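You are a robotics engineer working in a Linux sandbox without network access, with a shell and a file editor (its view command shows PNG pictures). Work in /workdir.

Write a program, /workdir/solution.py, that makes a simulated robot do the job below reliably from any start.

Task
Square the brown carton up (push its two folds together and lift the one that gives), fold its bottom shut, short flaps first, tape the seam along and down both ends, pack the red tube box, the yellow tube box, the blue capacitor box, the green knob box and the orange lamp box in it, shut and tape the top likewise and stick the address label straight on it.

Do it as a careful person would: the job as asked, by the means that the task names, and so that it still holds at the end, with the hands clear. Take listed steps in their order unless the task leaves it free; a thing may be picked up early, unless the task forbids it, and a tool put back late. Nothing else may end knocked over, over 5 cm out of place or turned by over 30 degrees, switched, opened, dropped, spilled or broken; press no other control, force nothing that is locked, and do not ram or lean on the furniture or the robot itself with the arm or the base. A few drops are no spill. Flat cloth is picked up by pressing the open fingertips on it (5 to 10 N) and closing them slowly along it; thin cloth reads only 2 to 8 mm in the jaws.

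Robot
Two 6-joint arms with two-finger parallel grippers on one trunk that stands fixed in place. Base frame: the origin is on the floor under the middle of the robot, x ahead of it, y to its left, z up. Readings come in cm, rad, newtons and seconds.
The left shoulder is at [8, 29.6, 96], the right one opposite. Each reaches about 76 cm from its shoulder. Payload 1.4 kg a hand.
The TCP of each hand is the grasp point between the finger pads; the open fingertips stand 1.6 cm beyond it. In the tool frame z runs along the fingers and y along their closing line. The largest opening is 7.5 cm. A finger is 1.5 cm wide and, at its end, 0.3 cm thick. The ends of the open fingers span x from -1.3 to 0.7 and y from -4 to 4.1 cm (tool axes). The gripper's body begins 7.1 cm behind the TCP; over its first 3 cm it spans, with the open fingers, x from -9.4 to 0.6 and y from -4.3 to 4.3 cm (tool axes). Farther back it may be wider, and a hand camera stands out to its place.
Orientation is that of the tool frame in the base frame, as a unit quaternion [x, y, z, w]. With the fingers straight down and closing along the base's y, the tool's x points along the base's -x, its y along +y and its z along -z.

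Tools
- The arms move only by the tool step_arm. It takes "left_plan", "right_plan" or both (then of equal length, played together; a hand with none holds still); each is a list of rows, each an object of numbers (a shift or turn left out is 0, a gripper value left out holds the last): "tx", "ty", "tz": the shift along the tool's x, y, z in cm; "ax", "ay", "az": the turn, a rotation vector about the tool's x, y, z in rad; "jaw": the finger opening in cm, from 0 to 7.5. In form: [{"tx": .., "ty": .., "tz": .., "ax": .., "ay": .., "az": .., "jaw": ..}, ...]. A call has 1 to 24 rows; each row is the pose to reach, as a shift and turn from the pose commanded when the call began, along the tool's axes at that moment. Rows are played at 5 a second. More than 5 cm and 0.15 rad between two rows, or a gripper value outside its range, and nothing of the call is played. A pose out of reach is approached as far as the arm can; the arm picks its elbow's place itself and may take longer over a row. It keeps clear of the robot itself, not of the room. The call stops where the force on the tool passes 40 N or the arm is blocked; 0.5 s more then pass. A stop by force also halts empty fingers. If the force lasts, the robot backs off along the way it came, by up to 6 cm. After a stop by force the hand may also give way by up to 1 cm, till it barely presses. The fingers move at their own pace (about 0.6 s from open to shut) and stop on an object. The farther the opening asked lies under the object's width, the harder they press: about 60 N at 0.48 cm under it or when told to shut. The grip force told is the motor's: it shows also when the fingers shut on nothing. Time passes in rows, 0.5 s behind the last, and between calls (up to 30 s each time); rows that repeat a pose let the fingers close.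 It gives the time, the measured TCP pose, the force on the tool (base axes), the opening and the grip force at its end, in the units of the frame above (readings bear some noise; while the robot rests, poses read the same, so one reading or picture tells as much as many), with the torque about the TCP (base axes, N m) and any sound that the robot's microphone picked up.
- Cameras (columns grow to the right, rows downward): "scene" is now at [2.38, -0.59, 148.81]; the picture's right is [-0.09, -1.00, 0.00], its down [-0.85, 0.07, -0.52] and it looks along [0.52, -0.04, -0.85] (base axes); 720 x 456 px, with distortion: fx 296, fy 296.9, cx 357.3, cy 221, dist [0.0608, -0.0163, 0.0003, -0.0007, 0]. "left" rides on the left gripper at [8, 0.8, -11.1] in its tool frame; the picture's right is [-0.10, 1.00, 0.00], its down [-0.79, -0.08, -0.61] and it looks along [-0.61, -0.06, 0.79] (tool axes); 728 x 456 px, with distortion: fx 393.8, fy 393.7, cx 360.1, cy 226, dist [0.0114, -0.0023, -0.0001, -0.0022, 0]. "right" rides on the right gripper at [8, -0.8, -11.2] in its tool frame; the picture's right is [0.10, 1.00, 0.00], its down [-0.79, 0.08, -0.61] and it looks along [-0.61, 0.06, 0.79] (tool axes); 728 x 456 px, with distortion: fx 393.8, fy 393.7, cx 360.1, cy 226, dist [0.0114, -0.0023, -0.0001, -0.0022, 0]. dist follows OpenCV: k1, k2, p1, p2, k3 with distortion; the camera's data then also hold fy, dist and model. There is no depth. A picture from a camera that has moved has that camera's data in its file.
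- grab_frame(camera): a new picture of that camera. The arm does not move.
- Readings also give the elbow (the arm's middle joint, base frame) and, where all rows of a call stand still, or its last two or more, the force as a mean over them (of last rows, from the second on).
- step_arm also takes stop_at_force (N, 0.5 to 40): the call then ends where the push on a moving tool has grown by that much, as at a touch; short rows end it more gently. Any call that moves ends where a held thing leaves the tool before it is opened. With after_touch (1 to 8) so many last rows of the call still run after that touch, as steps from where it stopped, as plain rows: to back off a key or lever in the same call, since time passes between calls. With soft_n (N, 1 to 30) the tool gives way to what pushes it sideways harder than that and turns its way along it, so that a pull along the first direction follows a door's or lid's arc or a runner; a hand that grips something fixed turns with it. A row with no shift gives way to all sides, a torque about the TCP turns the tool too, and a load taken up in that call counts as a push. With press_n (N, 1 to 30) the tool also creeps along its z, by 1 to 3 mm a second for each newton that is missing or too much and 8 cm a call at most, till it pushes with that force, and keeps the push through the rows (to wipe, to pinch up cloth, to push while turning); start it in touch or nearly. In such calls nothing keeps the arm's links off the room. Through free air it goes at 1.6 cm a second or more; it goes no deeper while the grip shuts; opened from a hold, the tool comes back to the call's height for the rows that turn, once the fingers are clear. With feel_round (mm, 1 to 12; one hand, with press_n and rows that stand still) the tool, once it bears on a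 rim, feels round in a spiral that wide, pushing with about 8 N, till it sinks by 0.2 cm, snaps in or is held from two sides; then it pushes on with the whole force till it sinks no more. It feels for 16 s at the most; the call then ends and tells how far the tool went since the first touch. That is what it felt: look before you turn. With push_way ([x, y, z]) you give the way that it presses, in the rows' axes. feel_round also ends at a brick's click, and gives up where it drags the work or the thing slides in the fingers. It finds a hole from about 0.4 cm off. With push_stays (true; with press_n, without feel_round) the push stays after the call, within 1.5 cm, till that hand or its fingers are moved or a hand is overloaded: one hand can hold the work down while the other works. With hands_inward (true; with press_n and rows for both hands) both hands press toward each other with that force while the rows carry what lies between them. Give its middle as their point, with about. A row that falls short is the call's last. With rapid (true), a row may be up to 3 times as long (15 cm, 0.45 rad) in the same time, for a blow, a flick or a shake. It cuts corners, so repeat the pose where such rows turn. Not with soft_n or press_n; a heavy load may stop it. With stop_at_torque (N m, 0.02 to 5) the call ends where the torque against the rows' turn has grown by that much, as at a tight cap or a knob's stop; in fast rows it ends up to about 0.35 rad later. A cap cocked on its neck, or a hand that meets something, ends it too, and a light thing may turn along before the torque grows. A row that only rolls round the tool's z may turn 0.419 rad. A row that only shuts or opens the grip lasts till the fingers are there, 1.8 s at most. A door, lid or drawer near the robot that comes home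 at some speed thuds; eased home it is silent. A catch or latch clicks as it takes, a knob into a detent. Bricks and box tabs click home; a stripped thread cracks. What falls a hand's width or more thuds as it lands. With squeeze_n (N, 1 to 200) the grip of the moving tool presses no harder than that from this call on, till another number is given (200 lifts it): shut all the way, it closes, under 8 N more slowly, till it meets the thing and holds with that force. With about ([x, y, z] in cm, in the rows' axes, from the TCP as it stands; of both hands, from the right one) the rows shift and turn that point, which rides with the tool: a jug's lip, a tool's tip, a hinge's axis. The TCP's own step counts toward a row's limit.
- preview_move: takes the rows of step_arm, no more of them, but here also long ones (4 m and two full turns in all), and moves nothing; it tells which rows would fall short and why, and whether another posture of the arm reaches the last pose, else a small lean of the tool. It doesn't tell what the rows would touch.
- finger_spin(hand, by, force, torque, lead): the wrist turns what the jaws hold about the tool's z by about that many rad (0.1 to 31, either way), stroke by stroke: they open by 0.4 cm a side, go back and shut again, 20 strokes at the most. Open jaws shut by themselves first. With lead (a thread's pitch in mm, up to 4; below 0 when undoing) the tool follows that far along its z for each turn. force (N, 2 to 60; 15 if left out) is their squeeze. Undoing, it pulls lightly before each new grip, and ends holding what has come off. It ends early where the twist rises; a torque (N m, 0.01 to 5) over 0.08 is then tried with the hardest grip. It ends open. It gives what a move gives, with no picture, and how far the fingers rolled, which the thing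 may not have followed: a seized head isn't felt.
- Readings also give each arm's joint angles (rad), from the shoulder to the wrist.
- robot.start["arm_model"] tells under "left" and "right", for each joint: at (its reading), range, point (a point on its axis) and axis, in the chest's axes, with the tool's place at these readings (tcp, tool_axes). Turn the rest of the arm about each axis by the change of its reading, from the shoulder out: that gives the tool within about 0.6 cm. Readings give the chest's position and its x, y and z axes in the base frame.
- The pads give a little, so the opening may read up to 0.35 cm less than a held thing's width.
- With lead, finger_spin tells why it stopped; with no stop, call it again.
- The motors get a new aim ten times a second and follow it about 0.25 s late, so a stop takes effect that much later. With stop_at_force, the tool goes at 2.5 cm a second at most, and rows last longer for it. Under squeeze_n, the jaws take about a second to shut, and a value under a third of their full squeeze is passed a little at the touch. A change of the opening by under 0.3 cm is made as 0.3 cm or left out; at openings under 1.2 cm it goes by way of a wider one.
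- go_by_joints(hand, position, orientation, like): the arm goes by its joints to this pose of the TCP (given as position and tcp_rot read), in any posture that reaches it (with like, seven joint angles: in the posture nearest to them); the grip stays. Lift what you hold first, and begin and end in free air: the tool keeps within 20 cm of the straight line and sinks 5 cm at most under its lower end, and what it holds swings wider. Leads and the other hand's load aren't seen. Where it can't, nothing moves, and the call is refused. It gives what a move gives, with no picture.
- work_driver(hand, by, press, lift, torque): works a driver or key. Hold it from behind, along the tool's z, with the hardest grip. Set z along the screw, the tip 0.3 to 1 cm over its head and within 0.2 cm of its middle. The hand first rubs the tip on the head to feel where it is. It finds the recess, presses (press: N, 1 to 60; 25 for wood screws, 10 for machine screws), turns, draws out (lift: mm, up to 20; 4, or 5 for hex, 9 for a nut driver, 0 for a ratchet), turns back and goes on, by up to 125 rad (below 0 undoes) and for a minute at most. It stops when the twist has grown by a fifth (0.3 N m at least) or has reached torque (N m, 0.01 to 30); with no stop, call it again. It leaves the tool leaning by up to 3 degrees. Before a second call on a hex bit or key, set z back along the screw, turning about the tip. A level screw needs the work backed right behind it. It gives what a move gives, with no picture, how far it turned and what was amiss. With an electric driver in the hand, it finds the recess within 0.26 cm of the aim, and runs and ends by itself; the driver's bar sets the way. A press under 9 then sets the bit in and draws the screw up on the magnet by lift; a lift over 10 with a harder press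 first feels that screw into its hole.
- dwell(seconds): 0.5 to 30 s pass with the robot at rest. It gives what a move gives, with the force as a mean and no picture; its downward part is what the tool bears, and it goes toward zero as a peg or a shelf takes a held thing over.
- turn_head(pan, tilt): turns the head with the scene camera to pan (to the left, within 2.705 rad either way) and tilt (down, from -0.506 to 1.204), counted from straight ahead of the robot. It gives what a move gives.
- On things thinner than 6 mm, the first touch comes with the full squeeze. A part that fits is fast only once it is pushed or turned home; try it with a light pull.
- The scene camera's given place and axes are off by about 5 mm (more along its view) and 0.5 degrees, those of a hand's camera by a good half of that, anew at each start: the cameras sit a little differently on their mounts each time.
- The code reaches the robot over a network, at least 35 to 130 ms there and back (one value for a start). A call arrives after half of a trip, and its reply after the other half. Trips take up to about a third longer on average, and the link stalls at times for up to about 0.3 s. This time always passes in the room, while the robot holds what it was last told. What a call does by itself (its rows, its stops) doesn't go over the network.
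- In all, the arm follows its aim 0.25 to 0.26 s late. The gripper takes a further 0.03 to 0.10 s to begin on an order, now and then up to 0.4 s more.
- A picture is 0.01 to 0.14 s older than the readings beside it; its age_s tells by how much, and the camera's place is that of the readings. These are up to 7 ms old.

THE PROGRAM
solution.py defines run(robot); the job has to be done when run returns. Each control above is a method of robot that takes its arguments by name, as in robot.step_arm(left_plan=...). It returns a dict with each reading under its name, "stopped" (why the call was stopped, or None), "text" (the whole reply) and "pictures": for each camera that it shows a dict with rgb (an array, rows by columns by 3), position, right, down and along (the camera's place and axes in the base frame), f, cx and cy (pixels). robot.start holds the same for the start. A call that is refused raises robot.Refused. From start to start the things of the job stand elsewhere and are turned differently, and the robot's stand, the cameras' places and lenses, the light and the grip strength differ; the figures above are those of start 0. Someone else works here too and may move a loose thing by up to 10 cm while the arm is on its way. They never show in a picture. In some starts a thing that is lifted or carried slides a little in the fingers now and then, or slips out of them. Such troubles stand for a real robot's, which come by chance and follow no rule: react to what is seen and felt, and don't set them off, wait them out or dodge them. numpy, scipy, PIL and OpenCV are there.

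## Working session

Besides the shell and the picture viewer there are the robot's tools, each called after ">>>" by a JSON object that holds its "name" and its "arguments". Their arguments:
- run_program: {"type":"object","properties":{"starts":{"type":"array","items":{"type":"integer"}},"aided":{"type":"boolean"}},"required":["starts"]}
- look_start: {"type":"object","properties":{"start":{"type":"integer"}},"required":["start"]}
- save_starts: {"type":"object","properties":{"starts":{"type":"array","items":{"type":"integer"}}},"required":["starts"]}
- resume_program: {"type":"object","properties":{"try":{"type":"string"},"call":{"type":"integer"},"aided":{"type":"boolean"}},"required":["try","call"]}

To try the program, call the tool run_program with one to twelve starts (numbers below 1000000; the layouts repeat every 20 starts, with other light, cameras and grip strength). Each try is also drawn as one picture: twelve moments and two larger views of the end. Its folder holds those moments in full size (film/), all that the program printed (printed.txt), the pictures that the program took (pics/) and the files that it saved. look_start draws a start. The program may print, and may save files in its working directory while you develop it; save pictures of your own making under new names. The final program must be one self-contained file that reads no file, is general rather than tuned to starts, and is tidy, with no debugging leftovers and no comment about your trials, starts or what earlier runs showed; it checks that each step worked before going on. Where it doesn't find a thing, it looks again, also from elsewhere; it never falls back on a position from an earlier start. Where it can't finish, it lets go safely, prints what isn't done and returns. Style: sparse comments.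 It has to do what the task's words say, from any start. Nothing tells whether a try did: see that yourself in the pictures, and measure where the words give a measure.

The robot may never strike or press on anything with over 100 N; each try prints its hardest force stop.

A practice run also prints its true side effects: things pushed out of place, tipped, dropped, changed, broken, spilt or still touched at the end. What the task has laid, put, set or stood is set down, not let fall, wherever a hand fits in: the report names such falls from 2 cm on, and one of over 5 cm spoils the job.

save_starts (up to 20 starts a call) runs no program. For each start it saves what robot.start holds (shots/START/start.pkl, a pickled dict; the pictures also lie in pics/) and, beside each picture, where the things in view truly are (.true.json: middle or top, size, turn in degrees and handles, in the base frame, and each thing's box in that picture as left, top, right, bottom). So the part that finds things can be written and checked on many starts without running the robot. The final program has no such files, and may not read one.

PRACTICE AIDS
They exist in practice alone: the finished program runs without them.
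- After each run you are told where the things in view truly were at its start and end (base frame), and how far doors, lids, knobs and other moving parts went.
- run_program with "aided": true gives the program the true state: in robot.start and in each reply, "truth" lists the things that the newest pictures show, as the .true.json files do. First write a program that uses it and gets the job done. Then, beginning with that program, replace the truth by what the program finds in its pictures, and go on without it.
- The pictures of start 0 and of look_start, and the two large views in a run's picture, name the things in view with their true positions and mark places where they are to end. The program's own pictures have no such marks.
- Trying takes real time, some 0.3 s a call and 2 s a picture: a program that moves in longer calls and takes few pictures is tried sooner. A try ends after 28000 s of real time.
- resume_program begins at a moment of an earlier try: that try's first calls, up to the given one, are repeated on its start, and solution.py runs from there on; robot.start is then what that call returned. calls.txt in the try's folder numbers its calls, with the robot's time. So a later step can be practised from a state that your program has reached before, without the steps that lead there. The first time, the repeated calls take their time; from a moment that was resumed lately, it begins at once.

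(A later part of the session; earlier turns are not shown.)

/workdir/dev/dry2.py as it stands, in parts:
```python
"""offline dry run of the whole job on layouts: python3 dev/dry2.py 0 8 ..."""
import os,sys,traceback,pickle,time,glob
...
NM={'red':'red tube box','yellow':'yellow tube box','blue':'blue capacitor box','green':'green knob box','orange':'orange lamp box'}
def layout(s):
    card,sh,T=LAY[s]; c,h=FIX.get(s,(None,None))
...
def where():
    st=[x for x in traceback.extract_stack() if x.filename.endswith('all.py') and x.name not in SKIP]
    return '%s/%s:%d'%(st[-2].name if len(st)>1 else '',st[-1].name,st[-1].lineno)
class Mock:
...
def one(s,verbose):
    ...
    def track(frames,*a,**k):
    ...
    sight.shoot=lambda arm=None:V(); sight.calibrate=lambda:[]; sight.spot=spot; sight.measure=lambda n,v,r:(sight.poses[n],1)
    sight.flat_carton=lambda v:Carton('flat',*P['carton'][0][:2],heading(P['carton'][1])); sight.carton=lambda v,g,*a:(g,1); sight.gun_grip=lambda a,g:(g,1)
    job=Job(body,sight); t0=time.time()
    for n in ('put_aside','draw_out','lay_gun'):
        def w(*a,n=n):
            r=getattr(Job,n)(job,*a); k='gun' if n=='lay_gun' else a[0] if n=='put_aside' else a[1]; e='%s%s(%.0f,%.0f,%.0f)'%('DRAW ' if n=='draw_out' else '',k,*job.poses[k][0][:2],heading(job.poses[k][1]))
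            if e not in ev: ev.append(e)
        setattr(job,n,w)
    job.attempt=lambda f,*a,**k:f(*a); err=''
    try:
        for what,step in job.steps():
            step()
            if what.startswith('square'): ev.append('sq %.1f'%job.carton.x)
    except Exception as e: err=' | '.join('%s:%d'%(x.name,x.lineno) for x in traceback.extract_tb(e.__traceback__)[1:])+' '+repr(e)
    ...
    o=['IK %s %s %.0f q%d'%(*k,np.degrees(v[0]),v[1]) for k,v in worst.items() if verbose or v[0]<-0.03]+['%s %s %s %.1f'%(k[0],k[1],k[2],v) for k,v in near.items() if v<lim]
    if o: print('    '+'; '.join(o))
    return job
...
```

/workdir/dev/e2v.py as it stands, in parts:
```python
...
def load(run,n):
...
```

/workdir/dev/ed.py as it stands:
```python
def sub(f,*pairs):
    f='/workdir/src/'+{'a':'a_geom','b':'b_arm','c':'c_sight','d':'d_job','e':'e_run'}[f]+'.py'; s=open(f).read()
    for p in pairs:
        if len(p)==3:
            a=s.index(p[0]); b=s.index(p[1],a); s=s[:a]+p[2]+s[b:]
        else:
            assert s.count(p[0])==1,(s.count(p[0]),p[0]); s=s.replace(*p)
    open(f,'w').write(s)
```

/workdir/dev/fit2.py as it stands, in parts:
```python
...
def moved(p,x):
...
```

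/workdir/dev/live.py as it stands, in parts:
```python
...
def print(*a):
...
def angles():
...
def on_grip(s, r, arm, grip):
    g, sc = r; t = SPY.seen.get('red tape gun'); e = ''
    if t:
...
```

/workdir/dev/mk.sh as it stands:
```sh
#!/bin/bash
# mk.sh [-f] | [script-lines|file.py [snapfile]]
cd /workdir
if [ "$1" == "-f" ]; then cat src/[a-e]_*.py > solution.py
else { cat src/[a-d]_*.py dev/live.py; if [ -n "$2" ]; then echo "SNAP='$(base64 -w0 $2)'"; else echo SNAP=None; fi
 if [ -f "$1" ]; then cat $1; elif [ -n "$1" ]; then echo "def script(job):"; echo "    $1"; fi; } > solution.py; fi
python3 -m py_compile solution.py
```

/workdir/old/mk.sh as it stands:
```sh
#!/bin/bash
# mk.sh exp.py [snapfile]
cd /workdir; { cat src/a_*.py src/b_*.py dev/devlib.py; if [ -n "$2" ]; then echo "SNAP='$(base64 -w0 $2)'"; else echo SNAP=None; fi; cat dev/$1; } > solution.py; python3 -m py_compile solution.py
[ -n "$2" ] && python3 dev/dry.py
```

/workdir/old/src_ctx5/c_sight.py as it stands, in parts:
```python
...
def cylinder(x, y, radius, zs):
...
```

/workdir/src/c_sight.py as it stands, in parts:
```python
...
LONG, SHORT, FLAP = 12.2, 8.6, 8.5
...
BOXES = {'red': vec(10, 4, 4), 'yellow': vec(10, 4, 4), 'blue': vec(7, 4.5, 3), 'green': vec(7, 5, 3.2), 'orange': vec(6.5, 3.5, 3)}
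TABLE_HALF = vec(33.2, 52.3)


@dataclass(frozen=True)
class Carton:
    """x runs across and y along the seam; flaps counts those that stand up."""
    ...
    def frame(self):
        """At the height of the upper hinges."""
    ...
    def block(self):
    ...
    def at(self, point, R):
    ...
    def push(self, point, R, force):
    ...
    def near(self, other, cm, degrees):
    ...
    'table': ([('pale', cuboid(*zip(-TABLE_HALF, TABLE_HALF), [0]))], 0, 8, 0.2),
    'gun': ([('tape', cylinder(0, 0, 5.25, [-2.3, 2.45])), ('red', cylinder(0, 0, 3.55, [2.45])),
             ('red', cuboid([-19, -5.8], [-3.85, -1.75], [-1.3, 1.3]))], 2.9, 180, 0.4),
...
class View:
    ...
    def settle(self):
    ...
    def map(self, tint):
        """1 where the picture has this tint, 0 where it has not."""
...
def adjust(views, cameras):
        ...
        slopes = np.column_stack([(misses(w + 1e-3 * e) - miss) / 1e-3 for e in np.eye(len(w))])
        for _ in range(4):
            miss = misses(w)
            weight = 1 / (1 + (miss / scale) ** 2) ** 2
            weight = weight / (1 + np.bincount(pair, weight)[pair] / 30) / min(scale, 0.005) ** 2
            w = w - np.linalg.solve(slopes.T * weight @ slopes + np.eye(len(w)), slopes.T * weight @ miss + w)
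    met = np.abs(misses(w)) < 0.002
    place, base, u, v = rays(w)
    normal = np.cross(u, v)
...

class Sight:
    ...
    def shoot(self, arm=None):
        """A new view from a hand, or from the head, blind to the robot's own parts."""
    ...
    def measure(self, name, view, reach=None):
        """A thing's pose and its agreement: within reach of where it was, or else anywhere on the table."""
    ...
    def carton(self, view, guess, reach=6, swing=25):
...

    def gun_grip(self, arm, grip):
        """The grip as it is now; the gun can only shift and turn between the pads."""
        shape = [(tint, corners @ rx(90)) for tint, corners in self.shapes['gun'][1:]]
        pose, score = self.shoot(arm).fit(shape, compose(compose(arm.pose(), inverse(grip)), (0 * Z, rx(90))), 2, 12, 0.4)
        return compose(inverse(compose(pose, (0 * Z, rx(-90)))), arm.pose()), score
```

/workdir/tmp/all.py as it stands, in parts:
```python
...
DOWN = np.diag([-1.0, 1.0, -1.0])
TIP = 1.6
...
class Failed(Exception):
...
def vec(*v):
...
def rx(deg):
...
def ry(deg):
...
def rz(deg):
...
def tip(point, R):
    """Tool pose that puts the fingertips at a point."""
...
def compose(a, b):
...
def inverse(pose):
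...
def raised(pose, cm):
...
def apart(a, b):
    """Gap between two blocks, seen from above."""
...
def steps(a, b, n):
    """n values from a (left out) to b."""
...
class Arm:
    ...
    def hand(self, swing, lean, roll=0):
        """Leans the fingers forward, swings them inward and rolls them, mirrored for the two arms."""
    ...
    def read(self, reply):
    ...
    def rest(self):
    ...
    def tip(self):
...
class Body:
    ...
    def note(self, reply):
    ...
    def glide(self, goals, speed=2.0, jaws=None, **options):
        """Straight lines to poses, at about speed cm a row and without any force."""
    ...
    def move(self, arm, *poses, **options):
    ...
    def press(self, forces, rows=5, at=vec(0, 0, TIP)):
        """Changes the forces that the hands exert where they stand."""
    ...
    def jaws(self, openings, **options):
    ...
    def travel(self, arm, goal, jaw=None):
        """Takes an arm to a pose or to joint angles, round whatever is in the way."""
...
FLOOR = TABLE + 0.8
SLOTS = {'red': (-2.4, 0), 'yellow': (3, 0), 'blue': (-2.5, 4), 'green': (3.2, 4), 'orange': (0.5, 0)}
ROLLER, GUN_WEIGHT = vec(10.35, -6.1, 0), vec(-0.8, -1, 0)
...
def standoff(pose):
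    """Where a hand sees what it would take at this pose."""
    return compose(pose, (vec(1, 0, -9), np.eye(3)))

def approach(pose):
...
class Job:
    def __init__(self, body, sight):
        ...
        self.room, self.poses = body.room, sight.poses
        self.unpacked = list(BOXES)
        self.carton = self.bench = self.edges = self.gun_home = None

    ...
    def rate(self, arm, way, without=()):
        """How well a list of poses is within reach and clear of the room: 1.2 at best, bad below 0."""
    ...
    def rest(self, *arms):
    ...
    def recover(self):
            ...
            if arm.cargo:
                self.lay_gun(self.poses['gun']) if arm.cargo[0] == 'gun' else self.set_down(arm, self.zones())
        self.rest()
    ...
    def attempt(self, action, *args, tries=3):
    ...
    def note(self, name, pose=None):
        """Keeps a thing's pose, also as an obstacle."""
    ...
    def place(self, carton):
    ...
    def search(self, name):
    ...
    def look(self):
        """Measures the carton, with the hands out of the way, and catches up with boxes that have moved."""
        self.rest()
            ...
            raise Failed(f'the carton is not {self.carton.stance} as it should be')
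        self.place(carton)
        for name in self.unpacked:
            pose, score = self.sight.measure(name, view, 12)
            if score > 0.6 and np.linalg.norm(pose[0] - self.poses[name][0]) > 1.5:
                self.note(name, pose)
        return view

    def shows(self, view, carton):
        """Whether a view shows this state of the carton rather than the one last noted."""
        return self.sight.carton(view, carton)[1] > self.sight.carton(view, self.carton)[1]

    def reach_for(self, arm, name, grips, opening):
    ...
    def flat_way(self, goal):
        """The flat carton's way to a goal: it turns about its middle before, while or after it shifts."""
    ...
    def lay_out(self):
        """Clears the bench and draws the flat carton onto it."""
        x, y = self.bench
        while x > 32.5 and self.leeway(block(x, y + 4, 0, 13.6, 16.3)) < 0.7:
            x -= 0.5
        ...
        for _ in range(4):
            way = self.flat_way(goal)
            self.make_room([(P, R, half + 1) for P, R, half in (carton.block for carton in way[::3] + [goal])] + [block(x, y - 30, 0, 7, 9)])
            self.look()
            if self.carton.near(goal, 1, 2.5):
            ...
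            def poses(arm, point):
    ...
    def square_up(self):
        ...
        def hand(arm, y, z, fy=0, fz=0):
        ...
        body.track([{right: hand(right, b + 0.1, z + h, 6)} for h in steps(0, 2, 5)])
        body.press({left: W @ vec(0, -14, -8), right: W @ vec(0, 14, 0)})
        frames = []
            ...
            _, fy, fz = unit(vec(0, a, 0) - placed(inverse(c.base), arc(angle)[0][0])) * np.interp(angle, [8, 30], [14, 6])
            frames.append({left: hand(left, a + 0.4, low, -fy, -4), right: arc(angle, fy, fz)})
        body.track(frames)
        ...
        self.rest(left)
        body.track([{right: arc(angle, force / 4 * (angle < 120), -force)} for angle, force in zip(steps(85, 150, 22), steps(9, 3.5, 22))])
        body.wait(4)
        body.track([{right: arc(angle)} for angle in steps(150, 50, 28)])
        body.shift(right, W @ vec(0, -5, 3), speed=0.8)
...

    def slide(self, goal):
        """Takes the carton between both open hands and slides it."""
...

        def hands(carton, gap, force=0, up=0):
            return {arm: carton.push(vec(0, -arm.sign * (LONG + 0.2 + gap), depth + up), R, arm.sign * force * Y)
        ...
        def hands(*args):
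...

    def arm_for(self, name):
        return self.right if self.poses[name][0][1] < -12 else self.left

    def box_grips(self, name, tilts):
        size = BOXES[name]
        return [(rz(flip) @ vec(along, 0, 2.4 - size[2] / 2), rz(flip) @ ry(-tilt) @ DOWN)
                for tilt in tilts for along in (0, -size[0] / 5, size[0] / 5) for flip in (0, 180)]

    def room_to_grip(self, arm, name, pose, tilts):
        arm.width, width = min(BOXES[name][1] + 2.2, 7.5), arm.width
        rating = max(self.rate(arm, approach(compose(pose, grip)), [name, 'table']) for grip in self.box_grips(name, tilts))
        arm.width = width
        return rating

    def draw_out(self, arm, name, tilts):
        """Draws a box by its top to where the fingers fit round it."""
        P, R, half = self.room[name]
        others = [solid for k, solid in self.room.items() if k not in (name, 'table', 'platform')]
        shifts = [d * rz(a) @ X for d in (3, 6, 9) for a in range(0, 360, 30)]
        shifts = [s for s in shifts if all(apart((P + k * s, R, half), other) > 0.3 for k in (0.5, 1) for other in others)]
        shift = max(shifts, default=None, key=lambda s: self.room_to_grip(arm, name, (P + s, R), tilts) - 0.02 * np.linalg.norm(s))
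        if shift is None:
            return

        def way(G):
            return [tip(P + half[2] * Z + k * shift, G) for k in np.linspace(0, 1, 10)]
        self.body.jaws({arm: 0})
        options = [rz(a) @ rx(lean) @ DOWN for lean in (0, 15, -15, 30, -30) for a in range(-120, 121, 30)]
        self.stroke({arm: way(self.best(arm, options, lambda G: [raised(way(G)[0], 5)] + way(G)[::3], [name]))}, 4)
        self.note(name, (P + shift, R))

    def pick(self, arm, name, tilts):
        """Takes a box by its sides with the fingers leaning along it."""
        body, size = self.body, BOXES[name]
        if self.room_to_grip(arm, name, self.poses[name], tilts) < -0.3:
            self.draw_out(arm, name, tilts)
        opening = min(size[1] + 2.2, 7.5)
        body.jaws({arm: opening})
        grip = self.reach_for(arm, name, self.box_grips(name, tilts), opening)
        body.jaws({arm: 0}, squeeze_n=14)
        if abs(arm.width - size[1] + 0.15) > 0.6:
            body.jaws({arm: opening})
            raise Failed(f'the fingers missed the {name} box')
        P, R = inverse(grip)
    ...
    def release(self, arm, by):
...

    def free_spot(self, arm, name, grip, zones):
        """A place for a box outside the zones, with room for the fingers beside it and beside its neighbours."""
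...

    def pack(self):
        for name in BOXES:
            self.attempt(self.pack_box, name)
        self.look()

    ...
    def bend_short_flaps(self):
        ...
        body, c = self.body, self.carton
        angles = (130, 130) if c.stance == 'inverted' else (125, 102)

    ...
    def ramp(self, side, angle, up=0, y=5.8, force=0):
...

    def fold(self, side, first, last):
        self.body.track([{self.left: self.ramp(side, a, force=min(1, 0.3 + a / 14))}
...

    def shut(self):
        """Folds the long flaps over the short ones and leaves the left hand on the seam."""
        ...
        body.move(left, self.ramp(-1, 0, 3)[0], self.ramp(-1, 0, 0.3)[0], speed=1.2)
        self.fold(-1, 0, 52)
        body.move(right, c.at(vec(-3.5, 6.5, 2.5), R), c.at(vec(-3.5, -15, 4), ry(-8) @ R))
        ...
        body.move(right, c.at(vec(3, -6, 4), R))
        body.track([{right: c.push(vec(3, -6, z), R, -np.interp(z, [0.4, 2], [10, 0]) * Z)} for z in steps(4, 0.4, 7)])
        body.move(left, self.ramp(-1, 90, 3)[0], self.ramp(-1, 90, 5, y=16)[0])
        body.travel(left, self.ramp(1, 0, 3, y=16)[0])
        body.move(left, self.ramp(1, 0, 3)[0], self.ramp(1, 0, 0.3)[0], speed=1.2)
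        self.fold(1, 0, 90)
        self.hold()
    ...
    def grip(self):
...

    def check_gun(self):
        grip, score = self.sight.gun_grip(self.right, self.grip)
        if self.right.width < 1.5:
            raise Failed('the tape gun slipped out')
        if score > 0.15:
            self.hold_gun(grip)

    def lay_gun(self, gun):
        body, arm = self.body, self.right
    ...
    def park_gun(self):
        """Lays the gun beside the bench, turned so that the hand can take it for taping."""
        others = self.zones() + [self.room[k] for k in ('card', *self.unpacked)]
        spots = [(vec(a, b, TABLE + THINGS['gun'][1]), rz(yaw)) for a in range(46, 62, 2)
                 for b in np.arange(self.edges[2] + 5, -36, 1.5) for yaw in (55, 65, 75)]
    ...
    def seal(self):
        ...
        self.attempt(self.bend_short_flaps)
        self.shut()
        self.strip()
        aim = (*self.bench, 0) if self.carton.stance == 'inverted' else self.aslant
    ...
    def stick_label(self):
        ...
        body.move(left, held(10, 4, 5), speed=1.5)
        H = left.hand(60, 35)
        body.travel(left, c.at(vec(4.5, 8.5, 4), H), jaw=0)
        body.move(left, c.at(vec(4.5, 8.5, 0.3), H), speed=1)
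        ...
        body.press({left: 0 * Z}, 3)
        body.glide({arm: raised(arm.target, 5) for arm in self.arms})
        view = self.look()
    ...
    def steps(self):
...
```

View /workdir/tmp/o.png

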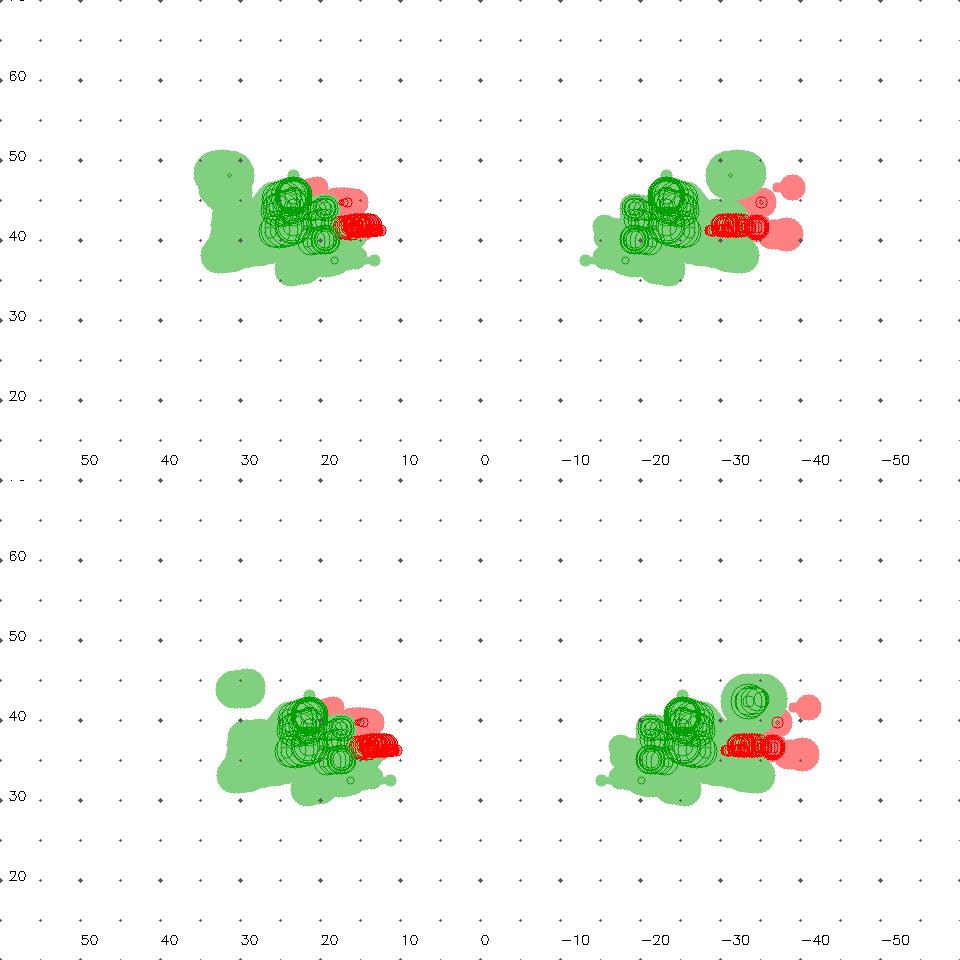

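```bash
cd /workdir
python3 - <<'EOF'
exec(open('dev/ed.py').read())
s=open('src/c_sight.py').read(); s=s[:s.index('    def gun_grip')]+'''    def gun_grip(self, arm, grip):
        """The grip as it is now, told by the round of the red hub: the gun can only slide and pitch between the pads."""
        view = self.shoot(arm)
        eye, R = compose(compose(grip, inverse(arm.pose())), view.pose)
        red = cv2.morphologyEx(np.uint8(view.map('red') > 0.5), cv2.MORPH_OPEN, np.ones((5, 5)))
        for ring in cv2.findContours(red, cv2.RETR_EXTERNAL, cv2.CHAIN_APPROX_NONE)[0]:
            if len(ring) < 200 or ring[..., 1].min() > 1:
                continue
            rays = view.rays(ring[ring[..., 1] > 2]) @ R.T
            points, good = rays[:, :2] / -rays[:, 2:], np.ones(len(rays), bool)
            for _ in range(3):
                *centre, k = np.linalg.lstsq(np.c_[2 * points, np.ones(len(points))][good], (points[good] ** 2).sum(1), rcond=None)[0]
                radius = np.sqrt(k + np.dot(centre, centre))
                miss = np.abs(np.linalg.norm(points - centre, axis=1) - radius)
                good = miss < 3 * np.median(miss)
            x, _, z = eye + vec(*centre, -1) * HUB_RADIUS / radius - grip[0]
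            rise = HUB_HEIGHT - grip[0][2]
            if np.median(miss) < 0.006 and np.hypot(x + grip[0][0], z - rise) < 3:
                along = np.sqrt(x * x + z * z - rise * rise)
                return vec(-along, *grip[0][1:]), ry(np.degrees(np.arctan2(z, x) - np.arctan2(rise, along))) @ grip[1]
        return grip
'''
open('src/c_sight.py','w').write(s)
sub('c',("TABLE_HALF = vec(33.2, 52.3)\n","TABLE_HALF = vec(33.2, 52.3)\nHUB_RADIUS, HUB_HEIGHT = 3.55, 2.45\n"),
 ("cylinder(0, 0, 5.25, [-2.3, 2.45])), ('red', cylinder(0, 0, 3.55, [2.45]))","cylinder(0, 0, 5.25, [-2.3, HUB_HEIGHT])), ('red', cylinder(0, 0, HUB_RADIUS, [HUB_HEIGHT]))"))
sub('d',
("SLOTS = {","ROLLER","LANES = -2.4, 3\nPACKING_TILTS, ALL_TILTS = (25, 15), (25, 15, 0, 35, 45, -10)\n"),
("vec(1, 0, -9)","vec(3.5, 0, -9)"),
("        self.unpacked = list(BOXES)\n","        self.unpacked, self.intrusions = list(BOXES), {}\n        self.piles = {arm: [0, 0] for arm in self.arms}\n"),
("""        self.place(carton)
        for name in self.unpacked:
            pose, score = self.sight.measure(name, view, 12)
            if score > 0.6 and np.linalg.norm(pose[0] - self.poses[name][0]) > 1.5:
                self.note(name, pose)
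        return view
""","""        self.place(carton)
        self.catch_up(view)
        return view

    def catch_up(self, view):
        \"\"\"Notes the boxes that someone has moved.\"\"\"
        for name in (name for name in self.unpacked if name in self.room):
            pose, score = self.sight.measure(name, view, 12)
            if score > 0.6 and np.linalg.norm(pose[0] - self.poses[name][0]) > 1.5:
                self.note(name, pose)
"""),
("Measures the carton, with the hands out of the way, and catches up with boxes that have moved.","Measures the carton, with the hands out of the way."),
# squaring
("body.press({left: W @ vec(0, -14, -8), right","body.press({left: W @ vec(0, -9, -7), right"),
("low, -fy, -4)","low, -0.7 * fy, -4)"),
("steps(85, 150, 22)","steps(85, 144, 22)"),("steps(150, 50, 28)","steps(144, 50, 27)"),
("        for _ in range(4):\n            way = self.flat_way(goal)\n","            way = self.flat_way(goal)\n\n","""        for _ in range(4):
            way = self.flat_way(goal)
            self.make_room([carton.block for carton in way[len(way) // 4::3] + [goal]] + [block(x, y - 31, 0, 7, 9)])
            self.look()
            if self.carton.near(goal, 1.5, 3):
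                return self.fetch_far_boxes()
"""),
("    def arm_for","    def pick",'''    def box_grips(self, name, tilts):
        size = BOXES[name]
        return [(rz(flip) @ vec(along, 0, 2.4 - size[2] / 2), rz(flip) @ ry(-tilt) @ DOWN)
                for tilt in tilts for along in (0, -size[0] / 5, size[0] / 5) for flip in (0, 180)]

    def room_to_grip(self, arm, name, pose, tilts):
        arm.width, width = min(BOXES[name][1] + 2.2, 7.5), arm.width
        rating = max(self.rate(arm, approach(compose(pose, grip)), [name, 'table']) for grip in self.box_grips(name, tilts))
        arm.width = width
        return rating

    def packable(self, arm, name, pose):
        """How well a box can be taken from this pose once the carton stands upright."""
        self.room['upright'] = Carton('upright', *self.bench, 0, 4).block
        rating = self.room_to_grip(arm, name, pose, PACKING_TILTS)
        del self.room['upright']
        return rating

    def arm_for(self, name, tilts):
        pose = self.poses[name]
        arm = max(self.arms, key=lambda a: min(self.room_to_grip(a, name, pose, tilts), 0.5) - 0.2 * a.sign * np.sign(pose[0][1] + 10))
        self.rest(self.right if arm is self.left else self.left)
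        return arm

    def draw_out(self, arm, name):
        """Draws a box by its top toward where the fingers fit round it."""
        P, R, half = self.room[name]
        others = [solid for k, solid in self.room.items() if k not in (name, 'table', 'platform')]
        shifts = [d * rz(a) @ X for d in (3, 6, 9, 12) for a in range(0, 360, 20)]
        shifts = [s for s in shifts if self.on_table((P + s, R, half))
                  and all(apart((P + k * s, R, half), other) > 0.3 for k in (0.5, 1) for other in others)]
        if not shifts:
            raise Failed(f'the {name} box is hemmed in')
        shift = max(shifts, key=lambda s: self.room_to_grip(arm, name, (P + s, R), ALL_TILTS) - 0.02 * np.linalg.norm(s))

        def way(G):
            return [tip(P + half[2] * Z + k * shift, G) for k in np.linspace(0, 1, 13)]
        self.body.jaws({arm: 0})
        options = [rz(a) @ rx(side * lean) @ DOWN for lean in (15, 30, 45, 55) for side in (1, -1) for a in range(-150, 151, 15)]
        self.stroke({arm: way(self.best(arm, options, lambda G: [raised(way(G)[0], 5)] + way(G)[::4], [name]))}, 6)
        self.search(name)

'''),
("""        if self.room_to_grip(arm, name, self.poses[name], tilts) < -0.3:
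            self.draw_out(arm, name, tilts)
""",""),
("if abs(arm.width - size[1] + 0.15) > 0.6:","if not size[2] - 0.7 < arm.width < size[1] + 0.5:"),
("    def free_spot","    def pack(self)",'''    def on_table(self, solid):
        (x, y, _), R, half = solid
        (near, left, right), (dx, dy, _) = self.edges, np.abs(R) @ half
        return x - dx > near + 1 and right + 1 < y - dy and y + dy < left - 0.5

    def free_spot(self, arm, name, grip, zones):
        """A place for a box well out of the way, with room for the fingers beside it and beside its neighbours."""
        half, corridor = BOXES[name] / 2, self.corridor()
        others = zones + [(P, R, h + vec(0.7, 2.7, 0) * (k in BOXES) + 2 * (k == 'gun'))
                          for k, (P, R, h) in self.room.items() if k not in ('table', 'platform')]
        spots = []
        for x in np.arange(22, 64, 1.5):
            for y in -arm.sign * np.arange(12, 58, 1.5):
                for spot in (block(x, y, yaw, *half[:2], 2 * half[2]) for yaw in (0, 90, 45, 135)):
                    if self.on_table(spot) and all(apart(spot, other) > 0.5 for other in others):
                        spots.append((min(apart(spot, corridor), 1) + 0.03 * abs(y) - 0.02 * x, *spot[:2]))
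        spots.sort(key=lambda s: -s[0])
        arm.width, width = min(arm.width + 2.2, 7.5), arm.width
        most, best = -np.inf, None
        for merit, P, R in spots:
            for pose in ((P, R @ rz(flip)) for flip in (0, 180) if merit > most):
                rating = self.rate(arm, approach(compose(pose, grip)) + [raised(compose(pose, grip), 8)], ['table'])
                if rating > 0.2 and (worth := merit + 2 * min(rating, self.packable(arm, name, pose), 0.8) - 1.6) > most:
                    most, best = worth, pose
        arm.width = width
        if not best:
            raise Failed(f'no place to put the {name} box aside')
        return best

    def set_down(self, arm, zones):
        body, (name, grip) = self.body, arm.cargo
        self.catch_up(self.sight.shoot())
        pose = self.free_spot(arm, name, grip, zones)
        body.travel(arm, raised(compose(pose, grip), 7))
        body.move(arm, raised(compose(pose, grip), 2), speed=1.2)
        body.settle(arm)
        body.move(arm, compose(pose, grip), speed=0.5)
        self.release(arm, 2)
        body.shift(arm, 8 * Z)
        self.note(name, pose)
        self.intrusions[name] = min(apart(self.room[name], self.corridor()) - 1, 0)

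    def put_aside(self, name, zones):
        for _ in range(3):
            arm = self.arm_for(name, ALL_TILTS)
            if self.room_to_grip(arm, name, self.poses[name], ALL_TILTS) > -0.2:
                break
            self.draw_out(arm, name)
        self.pick(arm, name, ALL_TILTS)
        self.set_down(arm, zones)

    def stage(self):
        """Where the carton is turned."""
        return block(self.bench[0], self.bench[1] + 1, 0, 16.5, 17)

    def corridor(self):
        """Where the hands come low when they roll the carton over."""
        return block(self.bench[0] + 3, self.bench[1] + 2, 0, 8.5, 37.5)

    def make_room(self, more=()):
        zones = [self.stage(), *more]
        for name in sorted(self.unpacked, key=lambda n: -abs(self.poses[n][0][1])):
            box = self.room[name]
            if min(apart(box, zone) for zone in zones) < -0.3 or apart(box, self.corridor()) < self.intrusions.get(name, 0):
                self.attempt(self.put_aside, name, zones)
        self.rest()

    def fetch_far_boxes(self):
        """Fetches the boxes that the upright carton would cut off."""
        for name in self.unpacked:
            if name not in self.intrusions and max(self.packable(arm, name, self.poses[name]) for arm in self.arms) < 0:
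                self.attempt(self.put_aside, name, [self.stage(), block(self.carton.x, self.carton.y - 31, 0, 7, 9)])
        self.rest()

    def pack_box(self, name):
        if max(self.packable(arm, name, self.poses[name]) for arm in self.arms) < -0.3:
            self.put_aside(name, [self.stage()])
        body, c, arm, size = self.body, self.carton, self.arm_for(name, PACKING_TILTS), BOXES[name]
        self.pick(arm, name, PACKING_TILTS)
        ((along, _, up), G), piles = arm.cargo[1], self.piles[arm]
        lane = int(piles[1] < piles[0] - 0.5)
        y = min(1 + 0.165 * np.degrees(np.arcsin(G[0, 2])), 11.1 - size[0] / 2 + along)
        R = rz(c.yaw + arm.sign * 90) @ G
        P = vec(c.x, c.y, FLOOR + piles[lane] + size[2] / 2 + up) + rz(c.yaw) @ vec(LANES[lane], arm.sign * y, 0)
        above, inside = (vec(P[0], P[1], 100), ry(-20) @ R), (vec(P[0], P[1], 90), R)
        body.travel(arm, above)
        body.move(arm, inside, speed=1.2)
        body.settle(arm)
        body.move(arm, (P + 2 * Z, R), speed=1.2)
        body.move(arm, (P, R), speed=0.5)
        height = size[2] if arm.width > size[1] - 0.6 else size[1]
        self.release(arm, 1)
        piles[lane] += height
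        self.unpacked.remove(name)
        body.move(arm, inside, above, speed=1.5)

'''),
("self.set_down(arm, self.zones())","self.set_down(arm, [self.stage()])"),
("""        for name in BOXES:
            self.attempt(self.pack_box, name)
""","""        while self.unpacked:
            self.attempt(lambda name: name in self.unpacked and self.pack_box(name), self.unpacked[0])
"""),
("angles = (130, 130) if c.stance == 'inverted' else (125, 102)","angles = [130 if not any(piles) else 125 if max(piles) < 5.5 else 102 for piles in map(self.piles.get, self.arms[::-1])]"),
("    def fold","    def shut",'''    def fold(self, side, *angles):
        """Folds a long flap through these angles, bearing down harder where it lags."""
        body, arm = self.body, self.left

        def lag():
            P, R = arm.target
            return arm.tip[2] - P[2] - TIP * R[2, 2]
        for first, last in zip(angles, angles[1:]):
            body.track([{arm: self.ramp(side, a, force=min(1.3, 0.3 + a / 14))} for a in steps(first, last, (last - first) // 4)])
            for force in (1.7, 2.1, 2.5):
                if lag() > 0.7:
                    body.track([{arm: self.ramp(side, last, force=force)}] * 3)
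        if lag() > 1.6:
            raise Failed('a long flap does not fold')

'''),
("self.fold(-1, 0, 52)","self.fold(-1, 0, 32, 52)"),("self.fold(1, 0, 90)","self.fold(1, 0, 32, 52, 90)"),
("""for z in steps(4, 0.4, 7)])
""","""for z in steps(4, 0.4, 7)])
        if abs(right.tip[2] - c.frame[0][2] - 0.3) > 1.5:
            raise Failed('the far flap is not under the finger')
"""),
("    def check_gun","    def lay_gun",'''    def check_gun(self):
        if self.right.width < 1.5:
            raise Failed('the tape gun slipped out')
        if self.grip[1][0, 0] > 0:
            self.hold_gun(self.sight.gun_grip(self.right, self.grip))

'''),
("others = self.zones() + [self.room[k] for k in ('card', *self.unpacked)]",
 "x, y = self.bench\n        others = [self.corridor(), block(x + 2.5, y - 35, 0, 5.5, 7), *(self.room[k] for k in ('card', *self.unpacked))]"),
("range(46, 62, 2)","range(46, 62)"),
("        H = left.hand(60, 35)\n","        body.glide({arm: raised(arm.target, 5) for arm in self.arms})","""        H = self.flank(left, [c], -2.5)
        body.travel(left, c.at(vec(-2, LONG + 4, 1.5), H), jaw=6)
        body.move(left, c.at(vec(-2, LONG + 2, -2.5), H), c.at(vec(-2, LONG + 0.2, -2.5), H), speed=1)
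        for lane in (x, x - 2.4, x + 2.4):
            body.move(right, raised(right.target, 1.5), c.at(vec(lane, -5, 1.8), G))
            body.move(right, c.at(vec(lane, -5, 0.3), G), speed=0.8)
            body.press({right: -6 * Z, left: rz(c.yaw) @ (-2 * Y)}, 3)
            body.track([{right: c.push(vec(lane, y, 0.3), G, vec(0, 2, -6))} for y in steps(-5, 5.6, 12)])
            body.press({right: 0 * Z, left: 0 * Z}, 3)
        body.shift(left, rz(c.yaw) @ (3 * Y))
"""),
("    def slide(self, goal):","        def hands(carton, gap",'''    def flank(self, arm, cartons, depth):
        """How an open hand leans against its end of the carton."""
        options = [ry(pitch) @ rx(arm.sign * lean) @ rz(roll) @ DOWN for roll in (-90, 90) for lean in (45, 35) for pitch in (0, -8)]
        return self.best(arm, options, lambda R: [c.at(vec(0, -arm.sign * (LONG + 3), depth), R) for c in cartons], ['carton'])

    def slide(self, goal):
        """Takes the carton between both open hands and slides it."""
        body, start = self.body, self.carton
        depth = -3.5 if start.stance == 'inverted' else -2.5
        grips = {arm: self.flank(arm, (start, goal), depth) for arm in self.arms}

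'''),
("        self.shut()\n","        self.attempt(self.shut)\n"),
)
s=open('dev/live.py').read()
s=s.replace("g, sc = r; t = SPY.seen.get('red tape gun')","g, sc = r, float(r is not grip); t = SPY.seen.get('red tape gun')")
open('dev/live.py','w').write(s)
s=open('dev/dry2.py').read()
s=s.replace("sight.gun_grip=lambda a,g:(g,1)","sight.gun_grip=lambda a,g:g")
s=s.replace("    job=Job(body,sight); t0=time.time()\n","""    job=Job(body,sight); t0=time.time()
    def stroke(ways,force):
        Job.stroke(job,ways,force)
        if len(ways)==1:
            way=list(ways.values())[0]; n=min(job.unpacked,key=lambda n:np.linalg.norm((job.poses[n][0]-way[0][0])[:2])); job.poses[n]=(job.poses[n][0]+way[-1][0]-way[0][0],job.poses[n][1])
    job.stroke=stroke
    def look():
        if job.carton.stance=='lying' and not moved: moved.append(1); job.place(replace(job.carton,y=job.carton.y+4,x=job.carton.x+1))
        return Job.look(job)
    job.look=look; moved=[]
""")
s=s.replace("e='%s%s(%.0f,%.0f,%.0f)'%('DRAW ' if n=='draw_out' else '',k,","e='%s%s(%.0f,%.0f,%.0f)'%('DRAW ' if n=='draw_out' else '',k[:3],")
s=s.replace("""    if o: print('    '+'; '.join(o))""","""    o=[x for x in o if x not in SEEN]; SEEN.update(o)
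    if o: print('    '+'; '.join(o))""").replace("def layout(s):","SEEN=set()\ndef layout(s):")
s=s.replace("return '%s/%s:%d'%(st[-2].name if len(st)>1 else '',st[-1].name,st[-1].lineno)","return '%s/%s:%d'%(st[-2].name[:7] if len(st)>1 else '',st[-1].name,st[-1].lineno)")
open('dev/dry2.py','w').write(s)
EOF
(python3 dev/dry2.py 11 8 0 17 9 > tmp/o1.txt 2>&1 &  python3 dev/dry2.py 15 13 18 5 16 > tmp/o2.txt 2>&1; wait); cat tmp/o1.txt tmp/o2.txt | cut -c1-800
```

```text
== 11 bench [41.  0.] gun(56,-43,55) yel(34,46,90) ora(36,-46,0) blu(43,48,90) red(54,48,0) sq 42.0 gun(57,-37,10) rows 6712 15s 
    pack_bo/pick:1241 l table -0.6
== 8 bench [36. -1.] gun(46,-52,55) gre(25,39,90) yel(38,39,45) blu(26,30,90) DRAW red(24,18,-74) red(34,26,-90) ora(22,-56,0) sq 33.5 gun(37,-47,10) rows 6843 19s 
    park_gu/lay_gun:1492 r card -0.9; park_gu/lay_gun:1494 r card -1.0; put_asi/set_down:1293 l wall -0.1; set_dow/release:1257 l wall -0.0; set_dow/release:1257 l green -0.1; draw_ou/stroke:985 l red -0.2; draw_ou/stroke:986 l red -0.2; draw_ou/stroke:988 l red -0.2; pick/reach_for:963 l platform -0.1; turn_bo/tumble:1174 l red -2.0; turn_bo/tumble:1176 l red -1.3; seal/shut:1422 l paper -1.3; bring_g/take_gun:1469 r card -0.9; strip/lay_gun:1492 r card -0.9; strip/lay_gun:1494 r card -1.0; strip/lay_gun:1497 r table -0.8; seal/hold_again:1447 l paper -0.2; seal/hold_again:1448 l paper -0.1; stand_u/tumble:1173 l paper -3.3; stand_u/tumble:1174 l paper -2.7; stand_u/tumble:1176 l paper -1.1; stand_u/tumble:1176 l red -1.6; stand_u/tumble:1177 l red -2.0; turn_ro/spin:1135 r platform -1.0;
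== 0 bench [41.  0.] gun(48,-50,55) yel(49,44,0) ora(34,-50,-90) gre(34,44,90) red(60,39,45) DRAW blu(66,7,17) blu(56,28,0) sq 42.0 gun(57,-42,10) rows 6948 17s 
    draw_ou/stroke:985 l blue -0.4; draw_ou/stroke:986 l blue -0.4; draw_ou/stroke:988 l blue -0.4
== 17 bench [41.  0.] gun(56,-43,55) ora(34,-54,-90) yel(56,38,90) red(34,38,90) DRAW blu(65,2,-144) blu(37,-45,-90) gre(56,26,-90) sq 42.0 gun(57,-47,10) rows 7122 18s 
    draw_ou/stroke:985 r blue -0.4; draw_ou/stroke:986 r blue -0.4; draw_ou/stroke:988 r blue -0.4; draw_ou/stroke:989 r blue -0.4; put_asi/pick:1241 l table -0.6
== 9 bench [41.  0.] gun(48,-50,55) ora(34,-50,-90) red(48,44,0) gre(34,44,90) yel(60,42,45) blu(58,32,-45) sq 42.0 gun(57,-42,10) rows 6606 15s 
== 15 bench [37. -5.] gun(46,-52,55) ora(22,-56,0) gre(25,38,90) red(34,32,90) blu(31,-52,0) yel(25,26,90) sq 33.5 gun(42,-47,10) rows 6758 18s 
    IK l turn_bo/tumble:1176 -8 q6; IK l turn_bo/tumble:1177 -8 q6; IK l stand_u/tumble:1176 -5 q6; IK r stand_u/tumble:1173 -2 q4; IK l stand_u/tumble:1174 -5 q6; IK l stand_u/tumble:1177 -3 q4; turn_bo/tumble:1174 l red -0.0; stand_u/tumble:1176 l red -0.1; stand_u/tumble:1177 l red -0.1
== 13 bench [41.  0.] gun(48,-50,55) yel(49,44,0) gre(25,32,90) red(34,27,90) sq 42.0 gun(47,-42,10) rows 6550 14s 
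    stand_u/tumble:1176 l red -0.3; stand_u/tumble:1177 l red -0.3
== 18 bench [41.  0.] gun(48,-50,55) ora(34,-50,-90) yel(52,44,0) gre(34,44,90) red(60,36,0) DRAW blu(58,7,-88) blu(58,27,0) sq 42.0 gun(57,-42,10) rows 6881 16s 
    put_asi/pick:1239 l wall -0.3; draw_ou/stroke:985 l blue -0.4; draw_ou/stroke:986 l blue -0.4; draw_ou/stroke:988 l blue -0.4
== 5 bench [41.  0.] gun(48,-50,55) ora(30,-56,0) yel(30,38,90) gre(30,26,90) red(52,38,90) rows 755 7s ERR <lambda>:1620 | <lambda>:81 | square_up:1037 | lay_out:1019 | fetch_far_boxes:1331 | <lambda>:81 | w:78 | put_aside:1309 | set_down:1293 | travel:403 | route:394 Failed('no clear way for the left arm')
== 16 bench [41.  0.] gun(56,-43,55) yel(37,46,0) blu(48,44,-90) ora(24,-45,-90) red(25,30,90) gre(26,42,-90) sq 42.0 gun(47,-37,10) rows 6870 17s 
    pick/reach_for:974 l label -0.6; pick/reach_for:963 r platform -0.7
```

```bash
cd /workdir; dev/mk.sh
```

```text
(no output)
```

>>> {"name": "run_program", "arguments": {"starts": [11,3,0], "aided": true}}

```text
start 11: the program ran to its end; ended at 925 s after 352 calls; force stops 0; side effects: order gun is still touched; order carton back bottom is still touched; order carton front bottom is still touched; picture: runs/064_start11/film.png
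truly, at the start (base frame, cm): brown carton middle [44.1, 3.9, 74.2], turned -89.0 degrees; red tube box middle [44.9, 25.3, 76.0], turned -99.0 degrees; brown carton inside top [39.6, 3.8, 82.8], turned -89.0 degrees; yellow tube box middle [37.7, 38.9, 76.0], turned -160.0 degrees; blue capacitor box middle [48.9, 35.4, 75.5], turned -172.0 degrees; green knob box middle [60.5, 25.9, 75.6], turned -89.0 degrees; orange lamp box middle [44.5, -36.5, 75.5], turned 166.0 degrees; address label middle [69.2, 28.0, 81.5], turned -92.0 degrees; brown carton front bottom flap middle [34.7, 3.6, 74.2], turned to 0.0 degrees (shut 90.0, open 0.0); brown carton back bottom flap middle [35.1, -13.3, 75.2], turned to 0.0 degrees (shut 90.0, open 0.0); brown carton left bottom flap middle [35.0, 7.2, 74.9], turned to 0.0 degrees (shut 90.0, open 0.0); brown carton left wall middle [44.0, 7.4, 74.9], turned to 2.0 degrees (shut 90.0, open 0.0); brown carton back wall middle [44.5, -13.1, 75.2], turned to 178.0 degrees (shut 90.0, open 0.0); brown carton left top flap middle [53.0, 7.6, 74.9], turned to 0.0 degrees (shut 90.0, open 0.0); brown carton front top flap middle [53.5, 4.1, 74.2], turned to 0.0 degrees (shut 90.0, open 0.0); brown carton back top flap middle [53.9, -12.9, 75.2], turned to 0.0 degrees (shut 90.0, open 0.0)
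truly, at the end (base frame, cm): brown carton middle [33.1, -4.5, 87.6], turned -72.0 degrees; red tube box middle [53.7, 47.5, 76.0], turned -90.0 degrees; brown carton inside top [41.4, -1.9, 92.1], turned -72.0 degrees; yellow tube box middle [34.5, 45.5, 76.0], turned -180.0 degrees; green knob box middle [57.7, 38.4, 75.6], turned -92.0 degrees; orange lamp box middle [33.9, -46.7, 75.5], turned 90.0 degrees; address label middle [69.2, 28.0, 81.5], turned -92.0 degrees; brown carton left bottom flap middle [39.0, 5.3, 92.3], turned to 89.7 degrees (shut 90.0, open 0.0); red tape gun middle [42.2, -12.2, 104.1], turned -97.0 degrees; brown carton front bottom flap middle [37.3, -3.2, 92.8], turned to 89.1 degrees (shut 90.0, open 0.0); brown carton left wall middle [37.8, 9.4, 87.6], turned to 87.8 degrees (shut 90.0, open 0.0); brown carton back bottom flap middle [45.7, -1.1, 92.8], turned to 89.2 degrees (shut 90.0, open 0.0); brown carton back wall middle [49.9, 0.2, 87.6], turned to 92.2 degrees (shut 90.0, open 0.0); brown carton left top flap middle [37.8, 9.4, 78.7], turned to 0.0 degrees (shut 90.0, open 0.0); brown carton front top flap middle [33.2, -4.5, 78.3], turned to 1.1 degrees (shut 90.0, open 0.0); leaflet middle [80.0, -5.1, 87.3], turned -88.0 degrees
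truly, parts that move: brown carton front bottom flap turns from 90 (shut) to 0 (open) degrees: 0 at the start, 0 to 90.3 on the way, 89.1 at the end; brown carton back bottom flap turns from 90 (shut) to 0 (open) degrees: 0 at the start, 0 to 90.3 on the way, 89.2 at the end; brown carton left bottom flap turns from 90 (shut) to 0 (open) degrees: 0 at the start, 0 to 119.2 on the way, 89.7 at the end; brown carton left wall turns from 90 (shut) to 0 (open) degrees: 2 at the start, 2 to 135 on the way, 87.8 at the end; brown carton back wall turns from 90 (shut) to 0 (open) degrees: 178 at the start, 45 to 178 on the way, 92.2 at the end; brown carton left top flap turns from 90 (shut) to 0 (open) degrees: 0 at the start, 0 to 0 on the way, 0 at the end; brown carton front top flap turns from 90 (shut) to 0 (open) degrees: 0 at the start, 0 to 1.8 on the way, 1.1 at the end; brown carton back top flap turns from 90 (shut) to 0 (open) degrees: 0 at the start, 0 to 0.7 on the way, 0.4 at the end
Trying again: the carton is still flat
Stopped: stopped in row 22 (right hand): the arm was blocked; the commanded pose is now the measured one

start 3: the program ran to its end; ended at 768 s after 305 calls; force stops 0; side effects: none; picture: runs/064_start3/film.png
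truly, at the start (base frame, cm): brown carton middle [41.1, 4.6, 74.2], turned -90.0 degrees; red tube box middle [44.5, 25.8, 76.0], turned 160.0 degrees; brown carton inside top [36.6, 4.6, 82.8], turned -90.0 degrees; yellow tube box middle [54.7, 22.9, 76.0], turned 2.0 degrees; blue capacitor box middle [40.0, 39.2, 75.5], turned -111.0 degrees; green knob box middle [54.8, 40.3, 75.6], turned 112.0 degrees; orange lamp box middle [41.2, -28.0, 75.5], turned 177.0 degrees; address label middle [65.6, 25.6, 81.5], turned -108.0 degrees; brown carton left bottom flap middle [32.1, 8.1, 74.9], turned to 0.0 degrees (shut 90.0, open 0.0); brown carton left wall middle [41.1, 8.1, 74.9], turned to 2.0 degrees (shut 90.0, open 0.0); brown carton front bottom flap middle [31.7, 4.6, 74.2], turned to 0.0 degrees (shut 90.0, open 0.0); brown carton right bottom flap middle [31.9, -15.9, 74.5], turned to -0.0 degrees (shut 90.0, open 0.0); red tape gun middle [53.4, -38.3, 76.9], turned 10.0 degrees; brown carton right wall middle [40.9, -16.0, 74.5], turned to 2.0 degrees (shut 90.0, open 0.0); brown carton back bottom flap middle [31.6, -12.4, 75.2], turned to 0.0 degrees (shut 90.0, open 0.0); brown carton left top flap middle [50.1, 8.0, 74.9], turned to 0.0 degrees (shut 90.0, open 0.0)
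truly, at the end (base frame, cm): brown carton middle [25.7, 12.0, 87.1], turned -73.0 degrees; red tube box middle [52.2, 46.7, 76.0], turned -179.0 degrees; yellow tube box middle [54.8, 23.2, 76.0], turned 2.0 degrees; blue capacitor box middle [43.5, 47.9, 75.5], turned 1.0 degrees; green knob box middle [34.4, 47.7, 75.6], turned 180.0 degrees; orange lamp box middle [35.9, -46.1, 75.5], turned 90.0 degrees; address label middle [65.6, 25.6, 81.5], turned -108.0 degrees; brown carton back bottom flap middle [39.1, 15.7, 95.7], turned to 46.8 degrees (shut 90.0, open 0.0); brown carton left bottom flap middle [31.4, 21.8, 92.1], turned to 88.9 degrees (shut 90.0, open 0.0); brown carton front bottom flap middle [28.7, 13.1, 94.9], turned to 53.0 degrees (shut 90.0, open 0.0); brown carton left wall middle [30.5, 26.0, 87.3], turned to 87.7 degrees (shut 90.0, open 0.0); brown carton back wall middle [42.5, 16.6, 87.8], turned to 92.3 degrees (shut 90.0, open 0.0); brown carton right bottom flap middle [36.4, 6.9, 92.3], turned to 88.8 degrees (shut 90.0, open 0.0); brown carton left top flap middle [30.9, 25.9, 78.3], turned to 1.0 degrees (shut 90.0, open 0.0); brown carton right wall middle [37.7, 2.7, 87.6], turned to 87.7 degrees (shut 90.0, open 0.0); brown carton back top flap middle [42.8, 16.6, 78.4], turned to 0.8 degrees (shut 90.0, open 0.0)
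truly, parts that move: brown carton left bottom flap turns from 90 (shut) to 0 (open) degrees: 0 at the start, 0 to 118.7 on the way, 88.9 at the end; brown carton left wall turns from 90 (shut) to 0 (open) degrees: 2 at the start, 2 to 135 on the way, 87.7 at the end; brown carton front bottom flap turns from 90 (shut) to 0 (open) degrees: 0 at the start, 0 to 90.3 on the way, 53 at the end; brown carton right bottom flap turns from 90 (shut) to 0 (open) degrees: -0 at the start, -0 to 118.5 on the way, 88.8 at the end; brown carton right wall turns from 90 (shut) to 0 (open) degrees: 2 at the start, 2 to 135 on the way, 87.7 at the end; brown carton back bottom flap turns from 90 (shut) to 0 (open) degrees: 0 at the start, 0 to 90.3 on the way, 46.8 at the end; brown carton left top flap turns from 90 (shut) to 0 (open) degrees: 0 at the start, 0 to 1 on the way, 1 at the end; brown carton back wall turns from 90 (shut) to 0 (open) degrees: 178 at the start, 45 to 178 on the way, 92.3 at the end
Stopped: the carton is not inverted as it should be

start 0: the program ran to its end; ended at 523 s after 229 calls; force stops 0; side effects: none; picture: runs/064_start0/film.png
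truly, at the start (base frame, cm): brown carton middle [46.7, -2.5, 74.2], turned -66.0 degrees; red tube box middle [38.9, 17.9, 76.0], turned -174.0 degrees; brown carton inside top [42.7, -4.2, 82.8], turned -66.0 degrees; yellow tube box middle [38.3, 37.1, 76.0], turned 0.0 degrees; blue capacitor box middle [66.4, 3.7, 75.5], turned -73.0 degrees; green knob box middle [52.2, 28.8, 75.6], turned -81.0 degrees; orange lamp box middle [32.9, -35.0, 75.5], turned -4.0 degrees; address label middle [66.3, 22.7, 81.5], turned -113.0 degrees; brown carton left wall middle [45.3, 0.8, 74.9], turned to 2.0 degrees (shut 90.0, open 0.0); brown carton left bottom flap middle [37.1, -2.9, 74.9], turned to 0.0 degrees (shut 90.0, open 0.0); brown carton left top flap middle [53.6, 4.4, 74.9], turned to 0.0 degrees (shut 90.0, open 0.0); red tape gun middle [53.4, -43.3, 76.9], turned 10.0 degrees; brown carton right bottom flap middle [46.7, -24.8, 74.5], turned to -0.0 degrees (shut 90.0, open 0.0); brown carton back bottom flap middle [45.0, -21.8, 75.2], turned to 0.0 degrees (shut 90.0, open 0.0); brown carton front bottom flap middle [38.1, -6.2, 74.2], turned to 0.0 degrees (shut 90.0, open 0.0); brown carton front top flap middle [55.3, 1.3, 74.2], turned to 0.0 degrees (shut 90.0, open 0.0)
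truly, at the end (base frame, cm): red tube box middle [36.7, 41.7, 76.0], turned -91.0 degrees; brown carton inside top [36.5, 0.0, 82.8], turned -93.0 degrees; yellow tube box middle [58.9, 41.6, 76.0], turned -90.0 degrees; blue capacitor box middle [63.2, 10.9, 76.2], turned 169.0 degrees; green knob box middle [58.1, 31.3, 75.6], turned -135.0 degrees; orange lamp box middle [33.8, -47.3, 75.5], turned 0.0 degrees; address label middle [66.3, 22.7, 81.5], turned -113.0 degrees
truly, parts that move: brown carton left wall turns from 90 (shut) to 0 (open) degrees: 2 at the start, 2 to 2 on the way, 2 at the end; brown carton left bottom flap turns from 90 (shut) to 0 (open) degrees: 0 at the start, 0 to 0 on the way, 0 at the end; brown carton left top flap turns from 90 (shut) to 0 (open) degrees: 0 at the start, 0 to 0 on the way, 0 at the end; brown carton right bottom flap turns from 90 (shut) to 0 (open) degrees: -0 at the start, -0 to -0 on the way, -0 at the end; brown carton back bottom flap turns from 90 (shut) to 0 (open) degrees: 0 at the start, 0 to 0.5 on the way, 0.4 at the end; brown carton front bottom flap turns from 90 (shut) to 0 (open) degrees: 0 at the start, 0 to 0 on the way, 0 at the end; brown carton front top flap turns from 90 (shut) to 0 (open) degrees: 0 at the start, 0 to 0 on the way, 0 at the end; brown carton back wall turns from 90 (shut) to 0 (open) degrees: 178 at the start, 178 to 178 on the way, 178 at the end
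Trying again: the left hand cannot reach [72. 12. 80.]
Trying again: the left hand cannot reach [81. 16. 83.]
Trying again: the left hand cannot reach [81. 16. 83.]
Trying again: the left hand cannot reach [81. 16. 83.]
Trying again: the left hand cannot reach [81. 16. 83.]
Trying again: the left hand cannot reach [81. 16. 83.]
Trying again: the left hand cannot reach [81. 16. 83.]
Trying again: the left hand cannot reach [81. 16. 83.]
Stopped: the left hand cannot reach [81. 16. 83.]
```

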